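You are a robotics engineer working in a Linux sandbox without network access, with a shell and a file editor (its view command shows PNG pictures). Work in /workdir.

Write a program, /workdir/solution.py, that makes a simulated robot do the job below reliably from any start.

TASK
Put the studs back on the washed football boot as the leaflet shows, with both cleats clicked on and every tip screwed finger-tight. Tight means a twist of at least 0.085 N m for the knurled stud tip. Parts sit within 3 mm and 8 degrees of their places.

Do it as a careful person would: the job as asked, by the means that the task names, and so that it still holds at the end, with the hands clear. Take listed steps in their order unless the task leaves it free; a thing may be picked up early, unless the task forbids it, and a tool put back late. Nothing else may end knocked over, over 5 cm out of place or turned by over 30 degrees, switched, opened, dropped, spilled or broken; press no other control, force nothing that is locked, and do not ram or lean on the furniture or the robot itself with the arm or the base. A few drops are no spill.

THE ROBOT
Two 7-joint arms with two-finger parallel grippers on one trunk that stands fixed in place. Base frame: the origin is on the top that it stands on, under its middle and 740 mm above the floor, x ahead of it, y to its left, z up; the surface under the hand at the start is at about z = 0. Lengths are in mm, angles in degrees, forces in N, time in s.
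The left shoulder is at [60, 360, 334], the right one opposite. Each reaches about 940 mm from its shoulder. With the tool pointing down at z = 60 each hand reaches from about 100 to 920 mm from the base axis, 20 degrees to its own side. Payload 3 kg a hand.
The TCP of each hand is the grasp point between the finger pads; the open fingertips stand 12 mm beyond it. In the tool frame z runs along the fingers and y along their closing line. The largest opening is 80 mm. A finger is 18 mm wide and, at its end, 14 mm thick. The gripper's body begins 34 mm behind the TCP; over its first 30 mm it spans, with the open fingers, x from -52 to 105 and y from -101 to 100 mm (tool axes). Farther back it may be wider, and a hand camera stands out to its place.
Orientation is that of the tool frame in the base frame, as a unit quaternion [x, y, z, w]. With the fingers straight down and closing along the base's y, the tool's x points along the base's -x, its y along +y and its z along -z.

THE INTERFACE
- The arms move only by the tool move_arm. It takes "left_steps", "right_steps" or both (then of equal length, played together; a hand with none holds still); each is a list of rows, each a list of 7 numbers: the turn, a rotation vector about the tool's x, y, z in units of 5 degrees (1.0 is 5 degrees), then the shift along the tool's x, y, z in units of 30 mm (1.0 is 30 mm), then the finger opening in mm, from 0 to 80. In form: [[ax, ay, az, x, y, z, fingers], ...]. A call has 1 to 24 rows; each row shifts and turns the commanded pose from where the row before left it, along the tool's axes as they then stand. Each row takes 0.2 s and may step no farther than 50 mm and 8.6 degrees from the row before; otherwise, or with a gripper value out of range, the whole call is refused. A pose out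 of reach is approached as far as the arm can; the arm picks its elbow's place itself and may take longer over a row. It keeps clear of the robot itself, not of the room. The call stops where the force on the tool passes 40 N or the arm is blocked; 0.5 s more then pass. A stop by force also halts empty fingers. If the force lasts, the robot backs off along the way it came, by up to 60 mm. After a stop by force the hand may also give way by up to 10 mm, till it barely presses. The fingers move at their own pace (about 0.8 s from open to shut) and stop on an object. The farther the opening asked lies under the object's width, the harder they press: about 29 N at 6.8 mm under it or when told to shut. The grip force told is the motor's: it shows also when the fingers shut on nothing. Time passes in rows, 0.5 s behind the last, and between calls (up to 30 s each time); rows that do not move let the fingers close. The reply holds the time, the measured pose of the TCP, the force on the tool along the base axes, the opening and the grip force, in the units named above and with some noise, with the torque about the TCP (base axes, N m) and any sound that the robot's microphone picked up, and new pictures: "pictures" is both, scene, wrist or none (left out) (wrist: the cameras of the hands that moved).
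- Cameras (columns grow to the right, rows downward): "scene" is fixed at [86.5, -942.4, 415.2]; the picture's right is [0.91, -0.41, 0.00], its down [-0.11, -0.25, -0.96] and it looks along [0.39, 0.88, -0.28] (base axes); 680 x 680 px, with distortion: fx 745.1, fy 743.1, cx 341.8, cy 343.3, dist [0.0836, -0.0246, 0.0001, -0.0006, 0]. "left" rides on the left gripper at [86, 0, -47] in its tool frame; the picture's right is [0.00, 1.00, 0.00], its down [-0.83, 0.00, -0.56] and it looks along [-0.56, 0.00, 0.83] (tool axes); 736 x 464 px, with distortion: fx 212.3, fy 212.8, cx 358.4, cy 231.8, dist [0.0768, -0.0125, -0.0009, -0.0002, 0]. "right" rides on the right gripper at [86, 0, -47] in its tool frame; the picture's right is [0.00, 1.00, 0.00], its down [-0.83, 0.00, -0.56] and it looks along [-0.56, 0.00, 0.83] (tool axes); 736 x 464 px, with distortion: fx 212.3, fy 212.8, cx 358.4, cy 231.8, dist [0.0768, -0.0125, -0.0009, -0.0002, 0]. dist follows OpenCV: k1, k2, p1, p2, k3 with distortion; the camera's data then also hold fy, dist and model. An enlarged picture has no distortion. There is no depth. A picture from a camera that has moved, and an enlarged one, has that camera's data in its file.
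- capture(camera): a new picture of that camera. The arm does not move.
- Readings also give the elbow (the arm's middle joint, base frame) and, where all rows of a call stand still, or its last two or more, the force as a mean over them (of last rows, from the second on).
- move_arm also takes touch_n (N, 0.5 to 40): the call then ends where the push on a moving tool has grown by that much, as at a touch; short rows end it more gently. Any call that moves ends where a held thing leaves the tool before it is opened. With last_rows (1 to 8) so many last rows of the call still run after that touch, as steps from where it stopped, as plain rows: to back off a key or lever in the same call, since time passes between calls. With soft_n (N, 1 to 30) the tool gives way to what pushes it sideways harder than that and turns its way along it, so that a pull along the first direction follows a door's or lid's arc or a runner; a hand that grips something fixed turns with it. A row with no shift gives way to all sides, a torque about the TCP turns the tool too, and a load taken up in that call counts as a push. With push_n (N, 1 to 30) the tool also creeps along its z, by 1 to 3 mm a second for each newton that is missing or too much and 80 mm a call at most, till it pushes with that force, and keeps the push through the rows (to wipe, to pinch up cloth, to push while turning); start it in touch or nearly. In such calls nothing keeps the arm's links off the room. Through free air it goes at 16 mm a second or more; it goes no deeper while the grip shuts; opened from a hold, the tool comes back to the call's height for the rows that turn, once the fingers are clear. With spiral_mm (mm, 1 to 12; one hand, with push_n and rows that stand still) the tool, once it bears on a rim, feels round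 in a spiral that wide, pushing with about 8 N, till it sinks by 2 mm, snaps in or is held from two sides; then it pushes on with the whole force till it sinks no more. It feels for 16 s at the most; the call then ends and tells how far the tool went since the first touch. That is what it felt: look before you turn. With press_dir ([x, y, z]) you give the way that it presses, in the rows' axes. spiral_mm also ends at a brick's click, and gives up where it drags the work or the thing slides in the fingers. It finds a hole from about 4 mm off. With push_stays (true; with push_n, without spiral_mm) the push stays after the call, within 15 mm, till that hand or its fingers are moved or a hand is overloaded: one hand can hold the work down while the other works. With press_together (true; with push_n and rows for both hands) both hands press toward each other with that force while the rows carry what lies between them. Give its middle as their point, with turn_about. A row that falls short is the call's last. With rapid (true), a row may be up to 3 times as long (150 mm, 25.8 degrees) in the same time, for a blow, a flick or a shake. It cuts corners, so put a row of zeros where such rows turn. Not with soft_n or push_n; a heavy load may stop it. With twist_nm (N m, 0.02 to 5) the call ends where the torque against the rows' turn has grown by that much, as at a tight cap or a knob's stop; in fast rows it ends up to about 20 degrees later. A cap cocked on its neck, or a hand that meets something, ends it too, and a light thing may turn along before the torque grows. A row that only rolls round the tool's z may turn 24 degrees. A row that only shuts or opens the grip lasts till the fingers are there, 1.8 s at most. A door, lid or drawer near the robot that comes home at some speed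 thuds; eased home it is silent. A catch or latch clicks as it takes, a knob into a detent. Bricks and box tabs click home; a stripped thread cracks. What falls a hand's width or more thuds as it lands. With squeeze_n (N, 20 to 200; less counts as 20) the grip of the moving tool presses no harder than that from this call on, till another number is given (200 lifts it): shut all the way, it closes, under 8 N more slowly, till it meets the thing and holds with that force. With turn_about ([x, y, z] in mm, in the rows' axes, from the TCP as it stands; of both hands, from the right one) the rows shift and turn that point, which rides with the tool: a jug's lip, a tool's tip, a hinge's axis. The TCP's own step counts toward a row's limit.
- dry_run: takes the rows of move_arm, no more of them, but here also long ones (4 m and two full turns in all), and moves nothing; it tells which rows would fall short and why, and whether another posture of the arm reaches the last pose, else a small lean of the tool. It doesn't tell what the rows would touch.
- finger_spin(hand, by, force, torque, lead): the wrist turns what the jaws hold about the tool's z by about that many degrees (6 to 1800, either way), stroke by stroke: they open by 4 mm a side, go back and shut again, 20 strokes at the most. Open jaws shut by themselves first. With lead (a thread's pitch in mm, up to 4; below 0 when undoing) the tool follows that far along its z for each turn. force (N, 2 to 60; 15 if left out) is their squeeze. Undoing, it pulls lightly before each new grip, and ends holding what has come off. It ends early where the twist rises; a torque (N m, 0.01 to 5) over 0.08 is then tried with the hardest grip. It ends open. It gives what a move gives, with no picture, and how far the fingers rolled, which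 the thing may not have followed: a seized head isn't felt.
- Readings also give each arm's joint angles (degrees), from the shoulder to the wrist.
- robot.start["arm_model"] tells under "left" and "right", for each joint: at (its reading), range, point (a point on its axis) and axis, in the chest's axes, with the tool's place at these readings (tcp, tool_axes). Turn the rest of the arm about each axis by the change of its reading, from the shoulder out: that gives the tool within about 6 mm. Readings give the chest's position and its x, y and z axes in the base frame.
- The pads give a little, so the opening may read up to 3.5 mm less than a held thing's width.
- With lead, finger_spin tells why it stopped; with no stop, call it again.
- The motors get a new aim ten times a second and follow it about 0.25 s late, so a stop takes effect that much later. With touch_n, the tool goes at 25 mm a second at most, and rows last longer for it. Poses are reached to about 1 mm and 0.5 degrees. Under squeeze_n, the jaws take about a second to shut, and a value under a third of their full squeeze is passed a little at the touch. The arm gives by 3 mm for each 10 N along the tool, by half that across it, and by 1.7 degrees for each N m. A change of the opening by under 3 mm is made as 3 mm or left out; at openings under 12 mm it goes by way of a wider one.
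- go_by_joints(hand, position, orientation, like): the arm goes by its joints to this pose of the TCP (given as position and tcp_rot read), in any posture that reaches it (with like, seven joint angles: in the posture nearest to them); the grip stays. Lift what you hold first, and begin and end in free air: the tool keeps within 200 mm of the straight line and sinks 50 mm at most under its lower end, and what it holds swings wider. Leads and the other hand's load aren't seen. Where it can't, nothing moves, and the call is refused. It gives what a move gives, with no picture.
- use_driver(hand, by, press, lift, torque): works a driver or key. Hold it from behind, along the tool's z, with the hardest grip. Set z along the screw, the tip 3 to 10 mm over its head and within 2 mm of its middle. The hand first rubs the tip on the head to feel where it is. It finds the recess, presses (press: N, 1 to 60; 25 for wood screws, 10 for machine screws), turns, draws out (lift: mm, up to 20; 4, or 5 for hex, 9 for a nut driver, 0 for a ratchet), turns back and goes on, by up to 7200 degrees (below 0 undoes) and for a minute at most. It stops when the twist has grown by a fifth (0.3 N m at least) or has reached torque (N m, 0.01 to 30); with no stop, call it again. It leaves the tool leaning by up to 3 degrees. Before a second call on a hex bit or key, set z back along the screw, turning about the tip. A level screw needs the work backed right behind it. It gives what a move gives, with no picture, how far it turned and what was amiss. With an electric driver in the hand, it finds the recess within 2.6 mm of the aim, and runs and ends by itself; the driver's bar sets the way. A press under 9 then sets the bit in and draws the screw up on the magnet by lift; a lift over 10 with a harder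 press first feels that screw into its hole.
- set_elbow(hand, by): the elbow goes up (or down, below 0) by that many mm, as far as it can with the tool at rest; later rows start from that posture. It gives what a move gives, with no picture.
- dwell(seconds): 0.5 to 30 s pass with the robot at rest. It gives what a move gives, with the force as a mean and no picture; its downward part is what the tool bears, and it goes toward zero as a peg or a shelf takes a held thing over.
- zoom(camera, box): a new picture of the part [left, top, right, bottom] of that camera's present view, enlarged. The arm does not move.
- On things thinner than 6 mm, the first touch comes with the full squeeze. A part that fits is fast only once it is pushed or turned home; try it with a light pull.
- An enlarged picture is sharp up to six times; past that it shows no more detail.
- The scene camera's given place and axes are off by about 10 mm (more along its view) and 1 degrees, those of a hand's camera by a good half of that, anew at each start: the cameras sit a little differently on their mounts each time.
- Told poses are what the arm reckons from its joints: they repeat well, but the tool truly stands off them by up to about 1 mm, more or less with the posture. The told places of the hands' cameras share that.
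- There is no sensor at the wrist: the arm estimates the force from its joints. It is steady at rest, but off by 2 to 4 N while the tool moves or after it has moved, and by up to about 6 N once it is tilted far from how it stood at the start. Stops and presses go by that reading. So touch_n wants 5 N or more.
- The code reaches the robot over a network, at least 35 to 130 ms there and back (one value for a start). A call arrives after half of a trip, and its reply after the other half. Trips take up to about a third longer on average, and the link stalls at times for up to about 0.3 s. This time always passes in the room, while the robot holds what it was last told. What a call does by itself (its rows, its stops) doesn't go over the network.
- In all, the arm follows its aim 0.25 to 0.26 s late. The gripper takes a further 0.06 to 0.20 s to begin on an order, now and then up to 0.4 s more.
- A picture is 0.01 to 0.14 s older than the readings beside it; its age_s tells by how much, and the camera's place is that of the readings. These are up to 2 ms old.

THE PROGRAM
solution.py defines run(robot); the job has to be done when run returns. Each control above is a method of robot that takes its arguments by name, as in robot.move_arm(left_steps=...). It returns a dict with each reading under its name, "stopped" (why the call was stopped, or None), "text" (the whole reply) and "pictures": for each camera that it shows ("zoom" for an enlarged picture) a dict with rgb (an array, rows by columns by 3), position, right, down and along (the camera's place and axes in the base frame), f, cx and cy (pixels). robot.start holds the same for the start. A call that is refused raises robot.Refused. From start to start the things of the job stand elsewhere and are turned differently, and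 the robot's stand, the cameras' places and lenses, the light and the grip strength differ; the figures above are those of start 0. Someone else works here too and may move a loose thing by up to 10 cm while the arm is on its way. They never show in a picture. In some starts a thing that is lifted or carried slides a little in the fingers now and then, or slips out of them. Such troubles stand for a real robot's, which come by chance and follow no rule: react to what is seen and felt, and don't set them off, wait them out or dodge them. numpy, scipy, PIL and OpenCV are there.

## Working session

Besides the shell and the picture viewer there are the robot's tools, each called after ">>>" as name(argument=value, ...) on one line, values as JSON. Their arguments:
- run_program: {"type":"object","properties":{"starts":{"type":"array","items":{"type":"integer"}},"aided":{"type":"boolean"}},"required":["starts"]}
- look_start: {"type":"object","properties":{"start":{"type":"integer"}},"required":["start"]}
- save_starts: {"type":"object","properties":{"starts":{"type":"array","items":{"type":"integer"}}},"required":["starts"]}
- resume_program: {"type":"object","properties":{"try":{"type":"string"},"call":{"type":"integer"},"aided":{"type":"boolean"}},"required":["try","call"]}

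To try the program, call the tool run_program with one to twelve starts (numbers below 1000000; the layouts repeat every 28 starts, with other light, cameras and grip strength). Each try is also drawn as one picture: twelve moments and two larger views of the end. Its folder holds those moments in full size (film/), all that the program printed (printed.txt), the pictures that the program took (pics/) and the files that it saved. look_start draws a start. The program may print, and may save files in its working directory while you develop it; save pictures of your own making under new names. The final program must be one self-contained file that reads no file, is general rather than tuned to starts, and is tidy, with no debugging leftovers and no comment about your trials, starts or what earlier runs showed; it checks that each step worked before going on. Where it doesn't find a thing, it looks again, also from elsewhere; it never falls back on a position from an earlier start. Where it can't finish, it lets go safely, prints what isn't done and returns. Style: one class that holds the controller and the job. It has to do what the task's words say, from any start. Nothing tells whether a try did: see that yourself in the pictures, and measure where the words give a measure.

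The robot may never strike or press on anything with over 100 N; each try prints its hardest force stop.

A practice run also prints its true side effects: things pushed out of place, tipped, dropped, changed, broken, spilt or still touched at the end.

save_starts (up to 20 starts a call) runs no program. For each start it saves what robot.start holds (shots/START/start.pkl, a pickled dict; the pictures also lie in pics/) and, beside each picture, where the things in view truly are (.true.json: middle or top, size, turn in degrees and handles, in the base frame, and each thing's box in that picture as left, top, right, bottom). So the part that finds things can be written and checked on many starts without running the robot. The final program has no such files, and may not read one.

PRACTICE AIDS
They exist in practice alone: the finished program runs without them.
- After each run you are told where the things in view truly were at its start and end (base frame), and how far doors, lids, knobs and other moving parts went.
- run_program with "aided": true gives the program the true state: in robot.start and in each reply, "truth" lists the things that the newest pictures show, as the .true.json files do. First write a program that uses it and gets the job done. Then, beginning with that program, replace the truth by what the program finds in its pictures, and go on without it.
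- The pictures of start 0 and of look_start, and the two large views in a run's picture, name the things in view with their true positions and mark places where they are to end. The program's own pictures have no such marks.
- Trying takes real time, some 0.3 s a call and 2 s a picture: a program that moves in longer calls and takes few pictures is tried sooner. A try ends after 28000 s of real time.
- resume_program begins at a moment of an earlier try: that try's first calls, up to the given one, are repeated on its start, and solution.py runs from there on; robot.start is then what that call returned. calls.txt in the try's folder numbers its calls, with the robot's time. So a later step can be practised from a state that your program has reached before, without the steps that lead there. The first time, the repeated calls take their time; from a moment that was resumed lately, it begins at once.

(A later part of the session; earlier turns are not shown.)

```bash
cd /workdir && sed -n 520,1010p job.py
```

```text
                **{key: axes @ lens[key] for key in ("right", "down", "along")}}

    def viewpoint(self, picture, mount=None):
        """Where a picture was truly taken from: its told place and axes, corrected by the mount's error."""
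        mount = self.mount[picture["hand"]] if mount is None else mount
        axes = np.array([picture["right"], picture["down"], picture["along"]]).T
        return picture["position"] + axes @ mount[:3], axes @ Rotation.from_rotvec(mount[3:], degrees=True).as_matrix()

    def project(self, picture, points, mount=None):
        """Pixels of points; those behind the camera or far outside its view come out far off the picture."""
        place, axes = self.viewpoint(picture, mount)
        seen = (points - place) @ axes
        flat = seen[..., :2] / np.maximum(seen[..., 2:], 1e-3)
        if "dist" in picture:
            k1, k2, p1, p2 = picture["dist"][:4]
            square = np.minimum((flat ** 2).sum(-1, keepdims=True), 4.5)
            flat = flat * (1 + k1 * square + k2 * square ** 2 + 2 * np.clip(flat, -2, 2) @ [[p2], [p1]]) + square * [p2, p1]
        return np.clip(flat * [picture["f"], picture.get("fy", picture["f"])] + [picture["cx"], picture["cy"]], -9e3, 9e3)

    @staticmethod
    def within(picture, pixels, border=0):
        return ((pixels >= border) & (pixels <= np.subtract(picture["rgb"].shape[1::-1], 1 + border))).all(-1)

    def photograph(self, hand, box=None):
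        """A picture of a hand's camera, or of a box in its view, without the camera's colour cast."""
        reply = self.robot.capture(camera=hand) if box is None else self.robot.zoom(camera=hand, box=box)
        picture, = reply["pictures"].values()
        return {**picture, "rgb": picture["rgb"] / self.tint[hand], "hand": hand, "opening": self.opening[hand],
                "arms": {h: self.joints(h) for h in HANDS}}

    def zoom(self, hand, points, margin):
        """An enlarged picture that shows the points with a margin around them."""
        lens = self.lens_at(hand, *self.pose(hand))
        corners = np.reshape(points, (-1, 1, 3)) + margin * np.vstack([np.eye(3), -np.eye(3)])
        pixels = self.project(lens, corners.reshape(-1, 3))
        full = np.array(lens["rgb"].shape[1::-1], float)
        size = full * np.clip((np.ptp(pixels, axis=0) / full).max(), 1 / 6, 1)
        corner = np.clip((pixels.min(0) + pixels.max(0) - size) / 2, 0, full - size)
        return self.photograph(hand, np.r_[corner, corner + size].astype(int).tolist())

    def in_sight(self, picture, points):
        """Which points lie in the picture and are hidden neither by the room nor by the arms."""
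        shown = self.within(picture, self.project(picture, points), 16)
        ends = points[shown]
        sight = self.viewpoint(picture)[0] - ends
        rays = ends[:, None] + sight[:, None] * np.linspace(0, 0.9, 45)[:, None] ** 1.5
        lens = self.lens[picture["hand"]]
        in_tool = -sight @ self.viewpoint(picture)[1] @ [lens["right"], lens["down"], lens["along"]]
        gaps = [self.room_distance(rays).min(1), self.stud_distance(rays).min(1),
                *(self.base_distance(h, rays).min(1) for h in HANDS),
                np.where(abs(in_tool[:, 1]) < -in_tool[:, 0] * (picture["opening"] / 2 + 26) / 77,
                         in_tool[:, 2] + 0.85 * in_tool[:, 0], 1)]
        for hand, joints in picture["arms"].items():
            balls, radii = (self.arm_balls if hand == picture["hand"] else self.all_balls)(hand, joints)
            offsets = balls - ends[:, None]
            shares = np.clip(np.einsum("nki,ni->nk", offsets, sight) / (sight ** 2).sum(1, keepdims=True), 0, 0.9)
            gaps.append((np.linalg.norm(offsets - shares[..., None] * sight[:, None], axis=-1) - radii).min(1))
        shown[shown] = np.minimum.reduce(gaps) > 0
        return shown

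    def sight_map(self, picture, grid):
        """Which points of a fine grid are in sight."""
        coarse = self.in_sight(picture, grid[3::6, 3::6]).astype(np.uint8)
        return cv2.resize(coarse, grid.shape[1::-1], interpolation=cv2.INTER_NEAREST) > 0

    @staticmethod
    def level_grid(middle, half, pitch):
        """A level grid of points about a middle; its rows run along y and its columns along x."""
        xs, ys = (np.arange(-round(h / pitch), round(h / pitch) + 1) * pitch for h in np.broadcast_to(half, 2))
        return np.stack([*np.meshgrid(xs, ys), np.zeros((len(ys), len(xs)))], axis=-1) + middle

    def sample(self, picture, grid, image=None):
        """The picture's colours, or the values of an image made from it, at a grid of points."""
        image = (picture["rgb"] if image is None else image).astype(np.float32)
        pixels = self.project(picture, grid).astype(np.float32)
        return cv2.remap(image, pixels, None, cv2.INTER_LINEAR, borderMode=cv2.BORDER_REPLICATE)

    def vantage(self, hand, target, distances, yaws, tilts, raised=0.0):
        """The easiest posture, or None, in which the target shows so many degrees over the picture's middle."""
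        lens, found = self.lens[hand], []
        sight = self.turn(1, raised) @ lens["along"]
        for distance, yaw, tilt in itertools.product(distances, yaws, tilts):
            axes = self.attitude(yaw, tilt)
            posture = self.best_posture(hand, target - axes @ (lens["position"] + distance * sight), axes)
            if posture and self.free_air(hand, posture[0])[0] > 15:
                found.append(posture)
        return min(found, key=lambda posture: posture[1])[0] if found else None

    def look_down(self, hand, target, heights):
        """Brings a hand's camera about straight over the target, and tells whether it could."""
        self.park(self.other(hand), target)
        posture = self.vantage(hand, target, heights, (0, 180, -25, 25, 155, 205), (14, 22), raised=15)
        if posture is not None:
            self.travel(hand, posture)
            self.call("dwell", seconds=0.5)
        return posture is not None

    # ------------------------------------------------------------------ the boot and the leaflet

    @staticmethod
    def greenness(rgb):
        red, green, blue = np.moveaxis(rgb.astype(np.float32), -1, 0)
        return (green - np.maximum(red, blue)) / (green + 12)

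    @staticmethod
    def likeness(image, pattern):
        """Normalised correlation with an image of values from 0 to 1. A faint weave makes blank areas score 0."""
        weave = 0.02 * (np.indices(image.shape).sum(0) % 2)
        return cv2.matchTemplate(np.float32(image + weave), np.float32(pattern), cv2.TM_CCOEFF_NORMED)

    def spot_boot(self, picture):
        """The boot's (x, y, yaw) from the green patch of its sole and the brass on it, or None."""
        def brass(pose):
            windows = [self.sample(picture, self.level_grid(bush, 8, 1.0)) for bush in self.placed(BUSHES, pose)]
            return sum((window[..., 0] / (window[..., 1] + 1)).max() for window in windows)

        grid = self.level_grid([400, 0, SOLE], (400, 700), 2.0)
        green = (self.greenness(self.sample(picture, grid)) > 0.12).astype(np.uint8)
        count, labels = cv2.connectedComponents(cv2.morphologyEx(green, cv2.MORPH_OPEN, np.ones((3, 3))))
        for points in (grid[labels == label][:, :2] for label in range(1, count)):
            (x, y), size, turned = cv2.minAreaRect(points.astype(np.float32))
            if 230 < max(size) < 280 and 75 < min(size) < 112 and 4 * len(points) > 0.6 * size[0] * size[1]:
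                yaw = (turned + 90 * (size[0] < size[1])) % 180 - 90
                return np.array(max((x, y, yaw), (x, y, yaw + 180), key=brass))
        return None

    def spot_leaflet(self, picture):
        """The leaflet's (x, y, yaw) from the pattern of its green drawings, or None."""
        green = np.clip((self.greenness(picture["rgb"]) - 0.03) / 0.09, 0, 1)
        slant = np.array([[0, 1, 0], [np.cos(LEAFLET_LEAN), 0, np.sin(LEAFLET_LEAN)], [0, 0, 0]])
        pose, quality = np.array([490.0, -100, 0]), 0.0
        for pitch, ahead, aside, swing in ((8, 200, 480, 24), (3, 15, 24, 4)):
            face = self.level_grid([0, 120, 0], (216, 120), pitch)[..., None, :2]
            pattern = np.linalg.norm((face - DRAWINGS[:, :2]) / DRAWINGS[:, 2:], axis=-1).min(-1) < 1
            strip = self.level_grid([0, 120, 0], (216 + aside, 120), pitch) @ slant
            found = []
            for shift in itertools.product(range(-ahead, ahead + 1, pitch), [0], np.arange(-swing, swing + 1, pitch / 3)):
                seen = self.sample(picture, self.placed(strip, pose + shift), green)
                match = self.likeness(seen, pattern)[0]
                foot = self.placed(np.array([0, pitch * match.argmax() - aside, 0]), pose + shift)
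                found.append((match.max(), *foot[:2], pose[2] + shift[2]))
            quality, *pose = max(found)
            pose = np.array(pose)
        return pose if quality > 0.48 else None

    def get_bearings(self, hand):
        """Finds the camera's colour cast, the boot and the leaflet from high above; then calibrates the camera."""
        for x, y in ((310, -40), (380, -180), (330, 140), (250, -100)):
            if not self.look_down(hand, np.array([x, y, 0.0]), (480, 520)):
                continue
            picture = self.photograph(hand)
            table = self.level_grid([280, 0, 5], (180, 450), 8)
            grey = np.median(self.sample(picture, table)[self.in_sight(picture, table)], axis=0)
            self.tint[hand] *= grey / grey.mean()
            picture["rgb"] /= grey / grey.mean()
            boot = self.spot_boot(picture)
            if self.leaflet is None:
                self.leaflet = self.spot_leaflet(picture)
            if boot is not None and self.leaflet is not None:
                self.boot = boot
                self.calibrate(hand)
                self.boot = self.sole[hand][:3].copy()
                leaflet = self.spot_leaflet(picture)
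                self.leaflet = self.leaflet if leaflet is None else leaflet
                return
        raise Trouble(f"the {hand} camera does not find the boot and the leaflet")

    def bush_ring(self, picture, near, reach, collared=False):
        """Where a bush's brass ring shows in the level plane through near, with the match's quality.

        Inside a collar the ring's outer edge takes on the collar's colour, so there its hole is matched.
        """
        pitch = 0.15
        red, green, _ = np.moveaxis(self.sample(picture, self.level_grid(near, reach + 6.9, pitch)), -1, 0)
        brass = np.clip(((red - green) / (red + green + 10) - 0.01) / 0.08, 0, 1)
        radius = np.linalg.norm(self.level_grid([0, 0, 0], 6.9, pitch), axis=-1)
        if collared:
            ring, hole = np.interp(radius, [2.3, 2.8, 3.5, 4.2], [0, 1, 1, 0]), np.interp(radius, [2.1, 2.6], [1, 0])
            match = cv2.matchTemplate(brass, np.float32(ring / ring.sum() - hole / hole.sum()), cv2.TM_CCORR)
        else:
            match = self.likeness(brass, np.interp(radius, [2.8, 3.1, 4.8, 5.1], [0, 1, 1, 0]))
        row, column = np.add(np.unravel_index(match[1:-1, 1:-1].argmax(), np.subtract(match.shape, 2)), 1)
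        peak = [index + 0.5 * (a - c) / min(a - 2 * b + c, -1e-6) for index, (a, b, c) in
                ((column, match[row, column - 1:column + 2]), (row, match[row - 1:row + 2, column]))]
        return near + np.r_[(np.array(peak) - (len(match) - 1) / 2) * pitch, 0], match[row, column]

    def on_sole(self, hand, points, sole=None):
        """Points of the boot's frame as this arm reckons them."""
        sole = self.sole[hand] if sole is None else sole
        return self.placed(points, sole) + sole[3] * UP

    def calibrate(self, hand):
        """Looks at the bushes from several sides to find both the sole's pose and the camera's mount."""
        self.sole[hand] = np.r_[self.boot, 0.0]
        middle = self.on_sole(hand, BUSHES.mean(0))
        heading = np.degrees(np.arctan2(*(middle - self.shoulder[hand])[1::-1]))
        sightings, views = [], 0
        for distance, swing, tilt in ((0, 0, 0), (150, -70, 25), (150, 0, 0), (150, 80, 35), (330, 160, 20), (150, 160, 5),
                                      (150, 110, -10), (150, 30, 40)):
            if distance:
                yaws = heading + MIRROR[hand][0] * (swing + np.array([-15, 0, 15]))
                posture = self.vantage(hand, middle, distance + np.array([0, 30, 65]), yaws, (tilt - 8, tilt, tilt + 8))
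                if posture is None:
                    continue
                self.travel(hand, posture)
                self.call("dwell", seconds=0.5)
            before = len(sightings)
            for group in (BUSHES[:2], BUSHES[2:]):
                picture = self.zoom(hand, self.on_sole(hand, group), 20)
                for bush in group:
                    ring, quality = self.bush_ring(picture, self.on_sole(hand, bush), 14 if views < 4 else 5)
                    if quality > 0.55:
                        sightings.append((picture, bush, self.project(picture, ring), views))
            if len(sightings) >= before + 3:
                views += 1
                error = self.adjust(hand, sightings)
                if views >= 5 and error < 0.2:
                    return
            else:
                del sightings[before:]
        if views < 4 or error > 0.4:
            del self.sole[hand]
            raise Trouble(f"the {hand} camera does not make out the bushes")

    def adjust(self, hand, sightings):
        """Fits the mount and the sole's pose to sighted bushes and tells the usual miss in mm."""
        views = sightings[-1][3] + 1

        def misses(values):
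            mount, sole, wobble = values[:6], values[6:10], values[10:].reshape(views, 3)
            seen = [(self.project(picture, self.on_sole(hand, bush, sole) + wobble[view], mount) - pixel) * 170 / picture["f"]
                    for picture, bush, pixel, view in sightings]
            return np.r_[np.ravel(seen) / 0.07, wobble.ravel() / 0.25, mount / [8, 8, 8, 1, 1, 1], sole[3] / 0.8]

        fit = least_squares(misses, np.r_[self.mount[hand], self.sole[hand], np.zeros(3 * views)], loss="soft_l1", f_scale=2)
        self.mount[hand], self.sole[hand] = fit.x[:6], fit.x[6:10]
        return 0.07 * np.median(abs(fit.fun[:2 * len(sightings)]))

    # ------------------------------------------------------------------ outlines of the turned parts

    def outline(self, picture, part, jaws=None):
        """Points (from its middle) and tangents of the edges that a part shows; jaws may hide some of them."""
        profile, middle, axis = SHAPES[part["kind"]]["profile"], part["at"], part["axis"]
        eye = self.viewpoint(picture)[0] - middle
        toward = self.unit(eye - (eye @ axis) * axis + 1e-6 * np.cross(axis, [0.6, 0.8, 0]))
        frame = np.array([toward, np.cross(axis, toward), axis])
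        eye = frame @ eye
        points, tangents = [], []
        for radius, level in profile[profile[:, 0] > 0]:
< truncated lines 250-251 >
...points.append(np.c_[radius * np.cos(angles), radius * np.sin(angles), np.full(len(angles), level)])
            tangents.append(np.c_[-np.sin(angles), np.cos(angles), 0 * angles])
        for (r0, h0), (r1, h1) in zip(profile, profile[1:]):
            cosine = (r0 + (r1 - r0) * (eye[2] - h0) / (h1 - h0)) / max(eye[0], 1e-6) if h1 > h0 else 2
            for sine in np.sqrt(1 - cosine ** 2) * np.array([1, -1]) if abs(cosine) < 1 else ():
                ends = np.array([[r0 * cosine, r0 * sine, h0], [r1 * cosine, r1 * sine, h1]])
                points.append(np.linspace(*ends, int((h1 - h0) / 0.9) + 2)[1:-1])
                tangents.append(np.tile(self.unit(ends[1] - ends[0]), (len(points[-1]), 1)))
        points, tangents = np.vstack(points), np.vstack(tangents)
        sight = points[:, None] + self.unit(eye - points)[:, None] * np.arange(0.4, 20, 0.5)[:, None]
        cells = np.clip(np.stack([sight[..., 2] + 10, np.hypot(sight[..., 0], sight[..., 1])]) * 20, 0, 399).astype(int)
        section = cv2.fillPoly(np.zeros((400, 400), np.uint8), [np.round((profile + [0, 10]) * 20).astype(np.int32)], 1)
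        hidden = cv2.erode(section, np.ones((5, 5)))[cells[0], cells[1]].any(1)
        if jaws is not None:
            place, axes, opening = jaws
            x, y, z = np.moveaxis((sight @ frame + middle - place) @ axes, -1, 0)
            hidden |= ((abs(x) < 10) & (z < FINGERTIP + 0.7) & (abs(abs(y) - opening / 2 - 7) < 7.9)).any(1)
        return points[~hidden] @ frame, tangents[~hidden] @ frame

    def edges_in(self, picture, points, tangents):
        """Pixels and normals of edge points."""
        pixels, ahead = self.project(picture, np.array([points, points + 0.1 * tangents]))
        return pixels, self.unit(ahead - pixels)[:, ::-1] * [1, -1]

    def scale_at(self, picture, point):
        """Pixels to the millimetre at a point."""
        place, axes = self.viewpoint(picture)
        return picture["f"] / max((point - place) @ axes[:, 2], 1.0)

    def cut_out(self, picture, point, radius, scale):
        """The part of an enlarged picture around a point, at no more than so many pixels to the millimetre."""
        factor = min(1.0, scale / self.scale_at(picture, point))
        rgb = cv2.resize(picture["rgb"], None, fx=factor, fy=factor, interpolation=cv2.INTER_AREA)
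        half = int(1.3 * radius * factor * self.scale_at(picture, point)) + 1
        left, top = np.round(factor * self.project(picture, point)) - half
        rgb = cv2.warpAffine(rgb, np.array([[1, 0, -left], [0, 1, -top]]), (2 * half, 2 * half), borderMode=cv2.BORDER_REPLICATE)
        return {**picture, "rgb": rgb, "f": picture["f"] * factor,
                "cx": (picture["cx"] + 0.5) * factor - 0.5 - left, "cy": (picture["cy"] + 0.5) * factor - 0.5 - top}

    @staticmethod
    def slopes(rgb, blur):
        """Colour gradients across and down a picture, as shares of the brightness."""
        smooth = np.log(cv2.GaussianBlur(rgb.astype(np.float32), (0, 0), blur) + 20)
        return [cv2.Sobel(smooth, cv2.CV_32F, dx, 1 - dx) * blur / 8 for dx in (1, 0)]

    @staticmethod
    def edge_strength(across, down, normals):
        """From 0 to 1, how well gradients bear out edges with these normals."""
        with_normal = np.linalg.norm(across * normals[..., :1] + down * normals[..., 1:], axis=-1)
        with_edge = np.linalg.norm(across * normals[..., 1:] - down * normals[..., :1], axis=-1)
        clear = np.maximum(with_normal - with_edge, 0)
        return clear / (clear + 0.04)

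    def search(self, picture, guesses, reach, jaws=None, plane=np.eye(3)[:2]):
        """Each guess moved, within reach in a plane, to where its outline fits best; the best comes first."""
        shifts = self.level_grid([0, 0, 0], reach, 0.35).reshape(-1, 3)[:, :2]
        shifts = shifts[np.linalg.norm(shifts, axis=1) <= reach] @ plane
        picture = self.cut_out(picture, guesses[0]["at"], reach + 16, 3.5)
        across, down = self.slopes(picture["rgb"], 1.1)
        maps = [self.edge_strength(across, down, np.array([np.cos(a), np.sin(a)])) for a in np.arange(12) * np.pi / 12]
        border = 20
        maps = np.pad(np.array(maps, np.float32), [(0, 0), (border, border), (border, border)])
        moved = self.project(picture, guesses[0]["at"] + shifts) - self.project(picture, guesses[0]["at"])
        span = int(abs(moved).max()) + 2
        columns, rows = np.round(moved).astype(int).T + span
        found = []
        for guess in guesses:
            points, tangents = self.outline(picture, guess, jaws)
            pixels, normals = self.edges_in(picture, points + guess["at"], tangents)
            total = np.zeros((2 * span + 1, 2 * span + 1), np.float32)
            bins = np.round(np.arctan2(normals[:, 1], normals[:, 0]) * 12 / np.pi).astype(int) % 12
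            for (column, row), facing in zip(np.round(pixels).astype(int) + border - span, bins):
                window = maps[facing, max(row, 0):row + len(total), max(column, 0):column + len(total)]
                if window.shape == total.shape:
                    total += window
            score = total[rows, columns] / max(len(pixels), 20)
            found.append({**guess, "at": guess["at"] + shifts[score.argmax()], "fit": score.max()})
        return sorted(found, key=lambda part: -part["fit"])

    def refine(self, picture, part, play, hinge=None, jaws=None):
        """The part's pose fitted finely; play holds its likely shifts as rows, and it may turn about the hinge."""
        freedoms = 3 + (hinge is not None)
        values, sizes = np.zeros(freedoms), np.linalg.norm(play, axis=1)

        def posed(values):
            spin = Rotation.from_rotvec(np.zeros(3) if hinge is None else hinge * values[3] * 8, degrees=True)
            return part["at"] + values[:3] @ self.unit(play), spin.as_matrix()

        def fit(values):
            middle, spin = posed(values)
            pixels, normals = self.edges_in(picture, middle + points @ spin.T, tangents @ spin.T)
            across, down = (cv2.remap(slope, pixels[None].astype(np.float32), None, cv2.INTER_LINEAR)[0] for slope in slopes)
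            return self.edge_strength(across, down, normals).mean()

        for blur in (0.3, 0.15):
            middle, spin = posed(values)
            points, tangents = np.array(self.outline(picture, {**part, "at": middle, "axis": spin @ part["axis"]}, jaws)) @ spin
            if len(points) < 10:
                return {**part, "fit": 0.0}
            slopes = self.slopes(picture["rgb"], max(0.9, blur * self.scale_at(picture, middle)))
            simplex = np.vstack([values, values + 1.5 * blur * np.eye(freedoms)])
            values = minimize(lambda v: 0.01 * ((v[:3] / sizes) ** 2).sum() - fit(v), values, method="Nelder-Mead",
                              options={"initial_simplex": simplex, "xatol": 0.02, "fatol": 1e-3}).x
        middle, spin = posed(values)
        return {**part, "at": middle, "axis": spin @ part["axis"], "fit": fit(values)}

    # ------------------------------------------------------------------ the survey of the table

    def table_grid(self, level, pitch):
        return self.level_grid([self.boot[0] / 2 + 210, self.boot[1], level], (self.boot[0] / 2 + 190, 590), pitch)

    @staticmethod
    def hues(rgb):
        """Masks of the blue, the orange, the wooden and the colourless pixels."""
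        red, green, blue = np.moveaxis(np.log(rgb + 6), -1, 0)
        return {"cleat": blue - red > 0.55, "orange": red - green > 0.5,
                "wood": (red - blue > 0.3) & (red - green > 0.06), "grey": abs(red - blue) < 0.25}

    def tiles(self, spot):
        """Enlarged pictures of the table around a spot, by whichever hand can look down on it."""
        for hand in sorted(self.sole, key=lambda h: abs(np.linalg.norm((spot - self.shoulder[h])[:2]) - 480)):
            if self.look_down(hand, spot, (400, 440)):
                return [self.photograph(hand, [left, top, left + 250, top + 157]) for top in (24, 165) for left in (121, 355)]
        return []

    def find_boards(self, pictures):
        """Notes the poses of the boards that the pictures show in full."""
        grid = self.table_grid(0, 1.0)
        sights = [self.sight_map(picture, grid + 15 * UP) for picture in pictures]
        for name, (length, width, height, _) in BOARDS.items():
            votes = sum(shown & self.hues(self.sample(picture, grid))["wood"] & self.hues(self.sample(picture, grid + height * UP))["wood"]
                        for picture, shown in zip(pictures, sights))
            wood = cv2.morphologyEx((votes > 0.5 * sum(sights)).astype(np.uint8), cv2.MORPH_OPEN, np.ones((5, 5)))
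            for contour in cv2.findContours(wood, cv2.RETR_EXTERNAL, cv2.CHAIN_APPROX_NONE)[0]:
                middle, size, turned = cv2.minAreaRect(contour)
                if abs(max(size) - length) < 12 and abs(min(size) - width) < 12:
                    self.boards[name] = np.r_[grid[0, 0, :2] + middle, turned + 90 * (size[0] < size[1])]

    def ground(self, point):
        """The level that a part at this place stands on."""
        for pose, size in self.slabs():
            if (abs(self.local(point, pose)[:2]) < np.divide(size[:2], 2)).all():
                return size[3]
        return 0.0

    def round_spots(self, picture):
        """Places where the picture has edges all around, as a small part has, each with its roundness."""
        pitch = 0.8
        grid = self.table_grid(12, pitch)
        shown = self.sight_map(picture, grid)
        if not shown.any():
            return []
        left, top, width, height = cv2.boundingRect(shown.astype(np.uint8))
        grid, shown = (whole[max(top - 15, 0):top + height + 15, max(left - 15, 0):left + width + 15] for whole in (grid, shown))
        across, down = self.slopes(self.sample(picture, grid), 1.5)
        sides = []
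        for normal in np.exp(2j * np.pi * np.arange(12) / 12):
            spoke = np.zeros((27, 27), np.uint8)
            for step in np.arange(4.5, 10, 0.4) * normal / pitch:
                spoke[13 + round(step.imag), 13 + round(step.real)] = 1
            strength = self.edge_strength(across, down, np.array([normal.real, normal.imag]))
            sides.append(cv2.dilate(strength, spoke, borderValue=0))
        roundness = cv2.GaussianBlur(np.sort(sides, axis=0)[1:7].mean(0), (0, 0), 2)
        peaks = shown & (roundness > 0.47) & (roundness == cv2.dilate(roundness, np.ones((21, 21))))
        return zip(grid[peaks], roundness[peaks])

    def stances(self, kind, spot, step):
        """The ways in which a part can rest at a spot, the upright one first."""
        axes = [self.turn(2, heading) @ self.turn(1, tilt) @ UP for tilt in SHAPES[kind]["tilts"]
                for heading in (range(0, 360, step) if tilt % 180 else [0])]
        return [self.resting(kind, spot, axis) for axis in axes]

    def resting(self, kind, spot, axis):
        """A part with this axis that rests on the ground at a spot."""
        part = {"kind": kind, "at": np.r_[spot[:2], 0.0], "axis": axis}
        return {**part, "at": part["at"] + (self.ground(spot) - self.underside(part)) * UP}

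    @staticmethod
    def underside(part):
        """The height of a part's lowest point."""
        radius, level = SHAPES[part["kind"]]["profile"].T
        upright = part["axis"][2]
        return part["at"][2] + (level * upright - radius * np.sqrt(max(1 - upright ** 2, 0))).min()

    @staticmethod
    def tilt_of(part):
        return int(round(np.degrees(np.arccos(np.clip(part["axis"][2], -1, 1)))))

    def kinds_at(self, picture, spot):
        """The kinds of part that the colours around a spot allow."""
        shares = {name: mask.mean() for name, mask in self.hues(self.sample(picture, self.level_grid(spot, 8, 0.6))).items()}
        return [kind for kind in ("cleat", "orange") if shares[kind] > 0.15] or ["tip", "white"] * int(shares["grey"] > 0.2)

    def parts_in(self, picture):
        """The parts that a picture from high above shows. It can't tell how they rest, so they count as upright."""
        eye = self.viewpoint(picture)[0]
        found = []
        for spot, roundness in self.round_spots(picture):
            on_bolt = np.linalg.norm(self.placed(BOLTS, self.boot) - spot, axis=1).min() < 13
            spot = spot + (eye - spot) * (self.ground(spot) + 7 - spot[2]) / (eye[2] - spot[2])
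            guesses = [part for kind in self.kinds_at(picture, spot) for part in self.stances(kind, spot, 45)]
            if guesses and not on_bolt:
                best = max(self.search(picture, guesses, 10), key=lambda part: part["fit"] - self.tilt_of(part) % 180 / 900
                           * (part["kind"] != "tip"))
                if best["fit"] > 0.4:
                    found.append({**self.resting(best["kind"], best["at"], UP), "merit": best["fit"] + roundness})
        return found

    def survey(self, spots):
        """Looks down at the table around the spots and brings the lists of boards and parts up to date."""
        pictures = [picture for spot in spots for picture in self.tiles(np.r_[spot[:2], 0])]
        self.find_boards(pictures)
        around = 15 * np.array([[1, 1, 0], [1, -1, 0], [-1, 1, 0], [-1, -1, 0]])
        unseen = [part for part in self.loose if not any(self.in_sight(p, part["at"] + around).all() for p in pictures)]
        found = sorted(unseen + [part for picture in pictures for part in self.parts_in(picture)], key=lambda p: -p["merit"])
        self.loose = []
        for part in found:
            others = self.loose + self.blanks * int(part["merit"] < 1.35)
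            if all(np.linalg.norm((part["at"] - other["at"])[:2]) > 15 for other in others):
                self.loose.append(part)

    def examine(self, hand, part):
        """Looks closely at a listed part and lists it anew. Tells what it is and how it rests, or None if it is gone."""
        picture = self.zoom(hand, part["at"], 24)
        self.loose = [known for known in self.loose if known is not part]
        guesses = [guess for kind in self.kinds_at(picture, part["at"]) for guess in self.stances(kind, part["at"], 12)]
        if not guesses:
            return None
        ranked = self.search(picture, guesses, 12)
        likeliest = {(guess["kind"], self.tilt_of(guess)): guess for guess in ranked[::-1]}
        picture = self.cut_out(picture, part["at"], 24, 8)
        best = max((self.refine(picture, guess, np.diag([3, 3, 0.1]), UP if self.tilt_of(guess) % 180 else None)
                    for guess in ranked[1:6] + list(likeliest.values())), key=lambda fitted: fitted["fit"])
        if best["fit"] < 0.36:
            return None
        self.loose.append({**self.resting(best["kind"], best["at"], best["axis"]), "merit": 2.0})
        return self.loose[-1]

    # ------------------------------------------------------------------ ways in and out

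    def leeway(self, places, axes, opening, spare):
```

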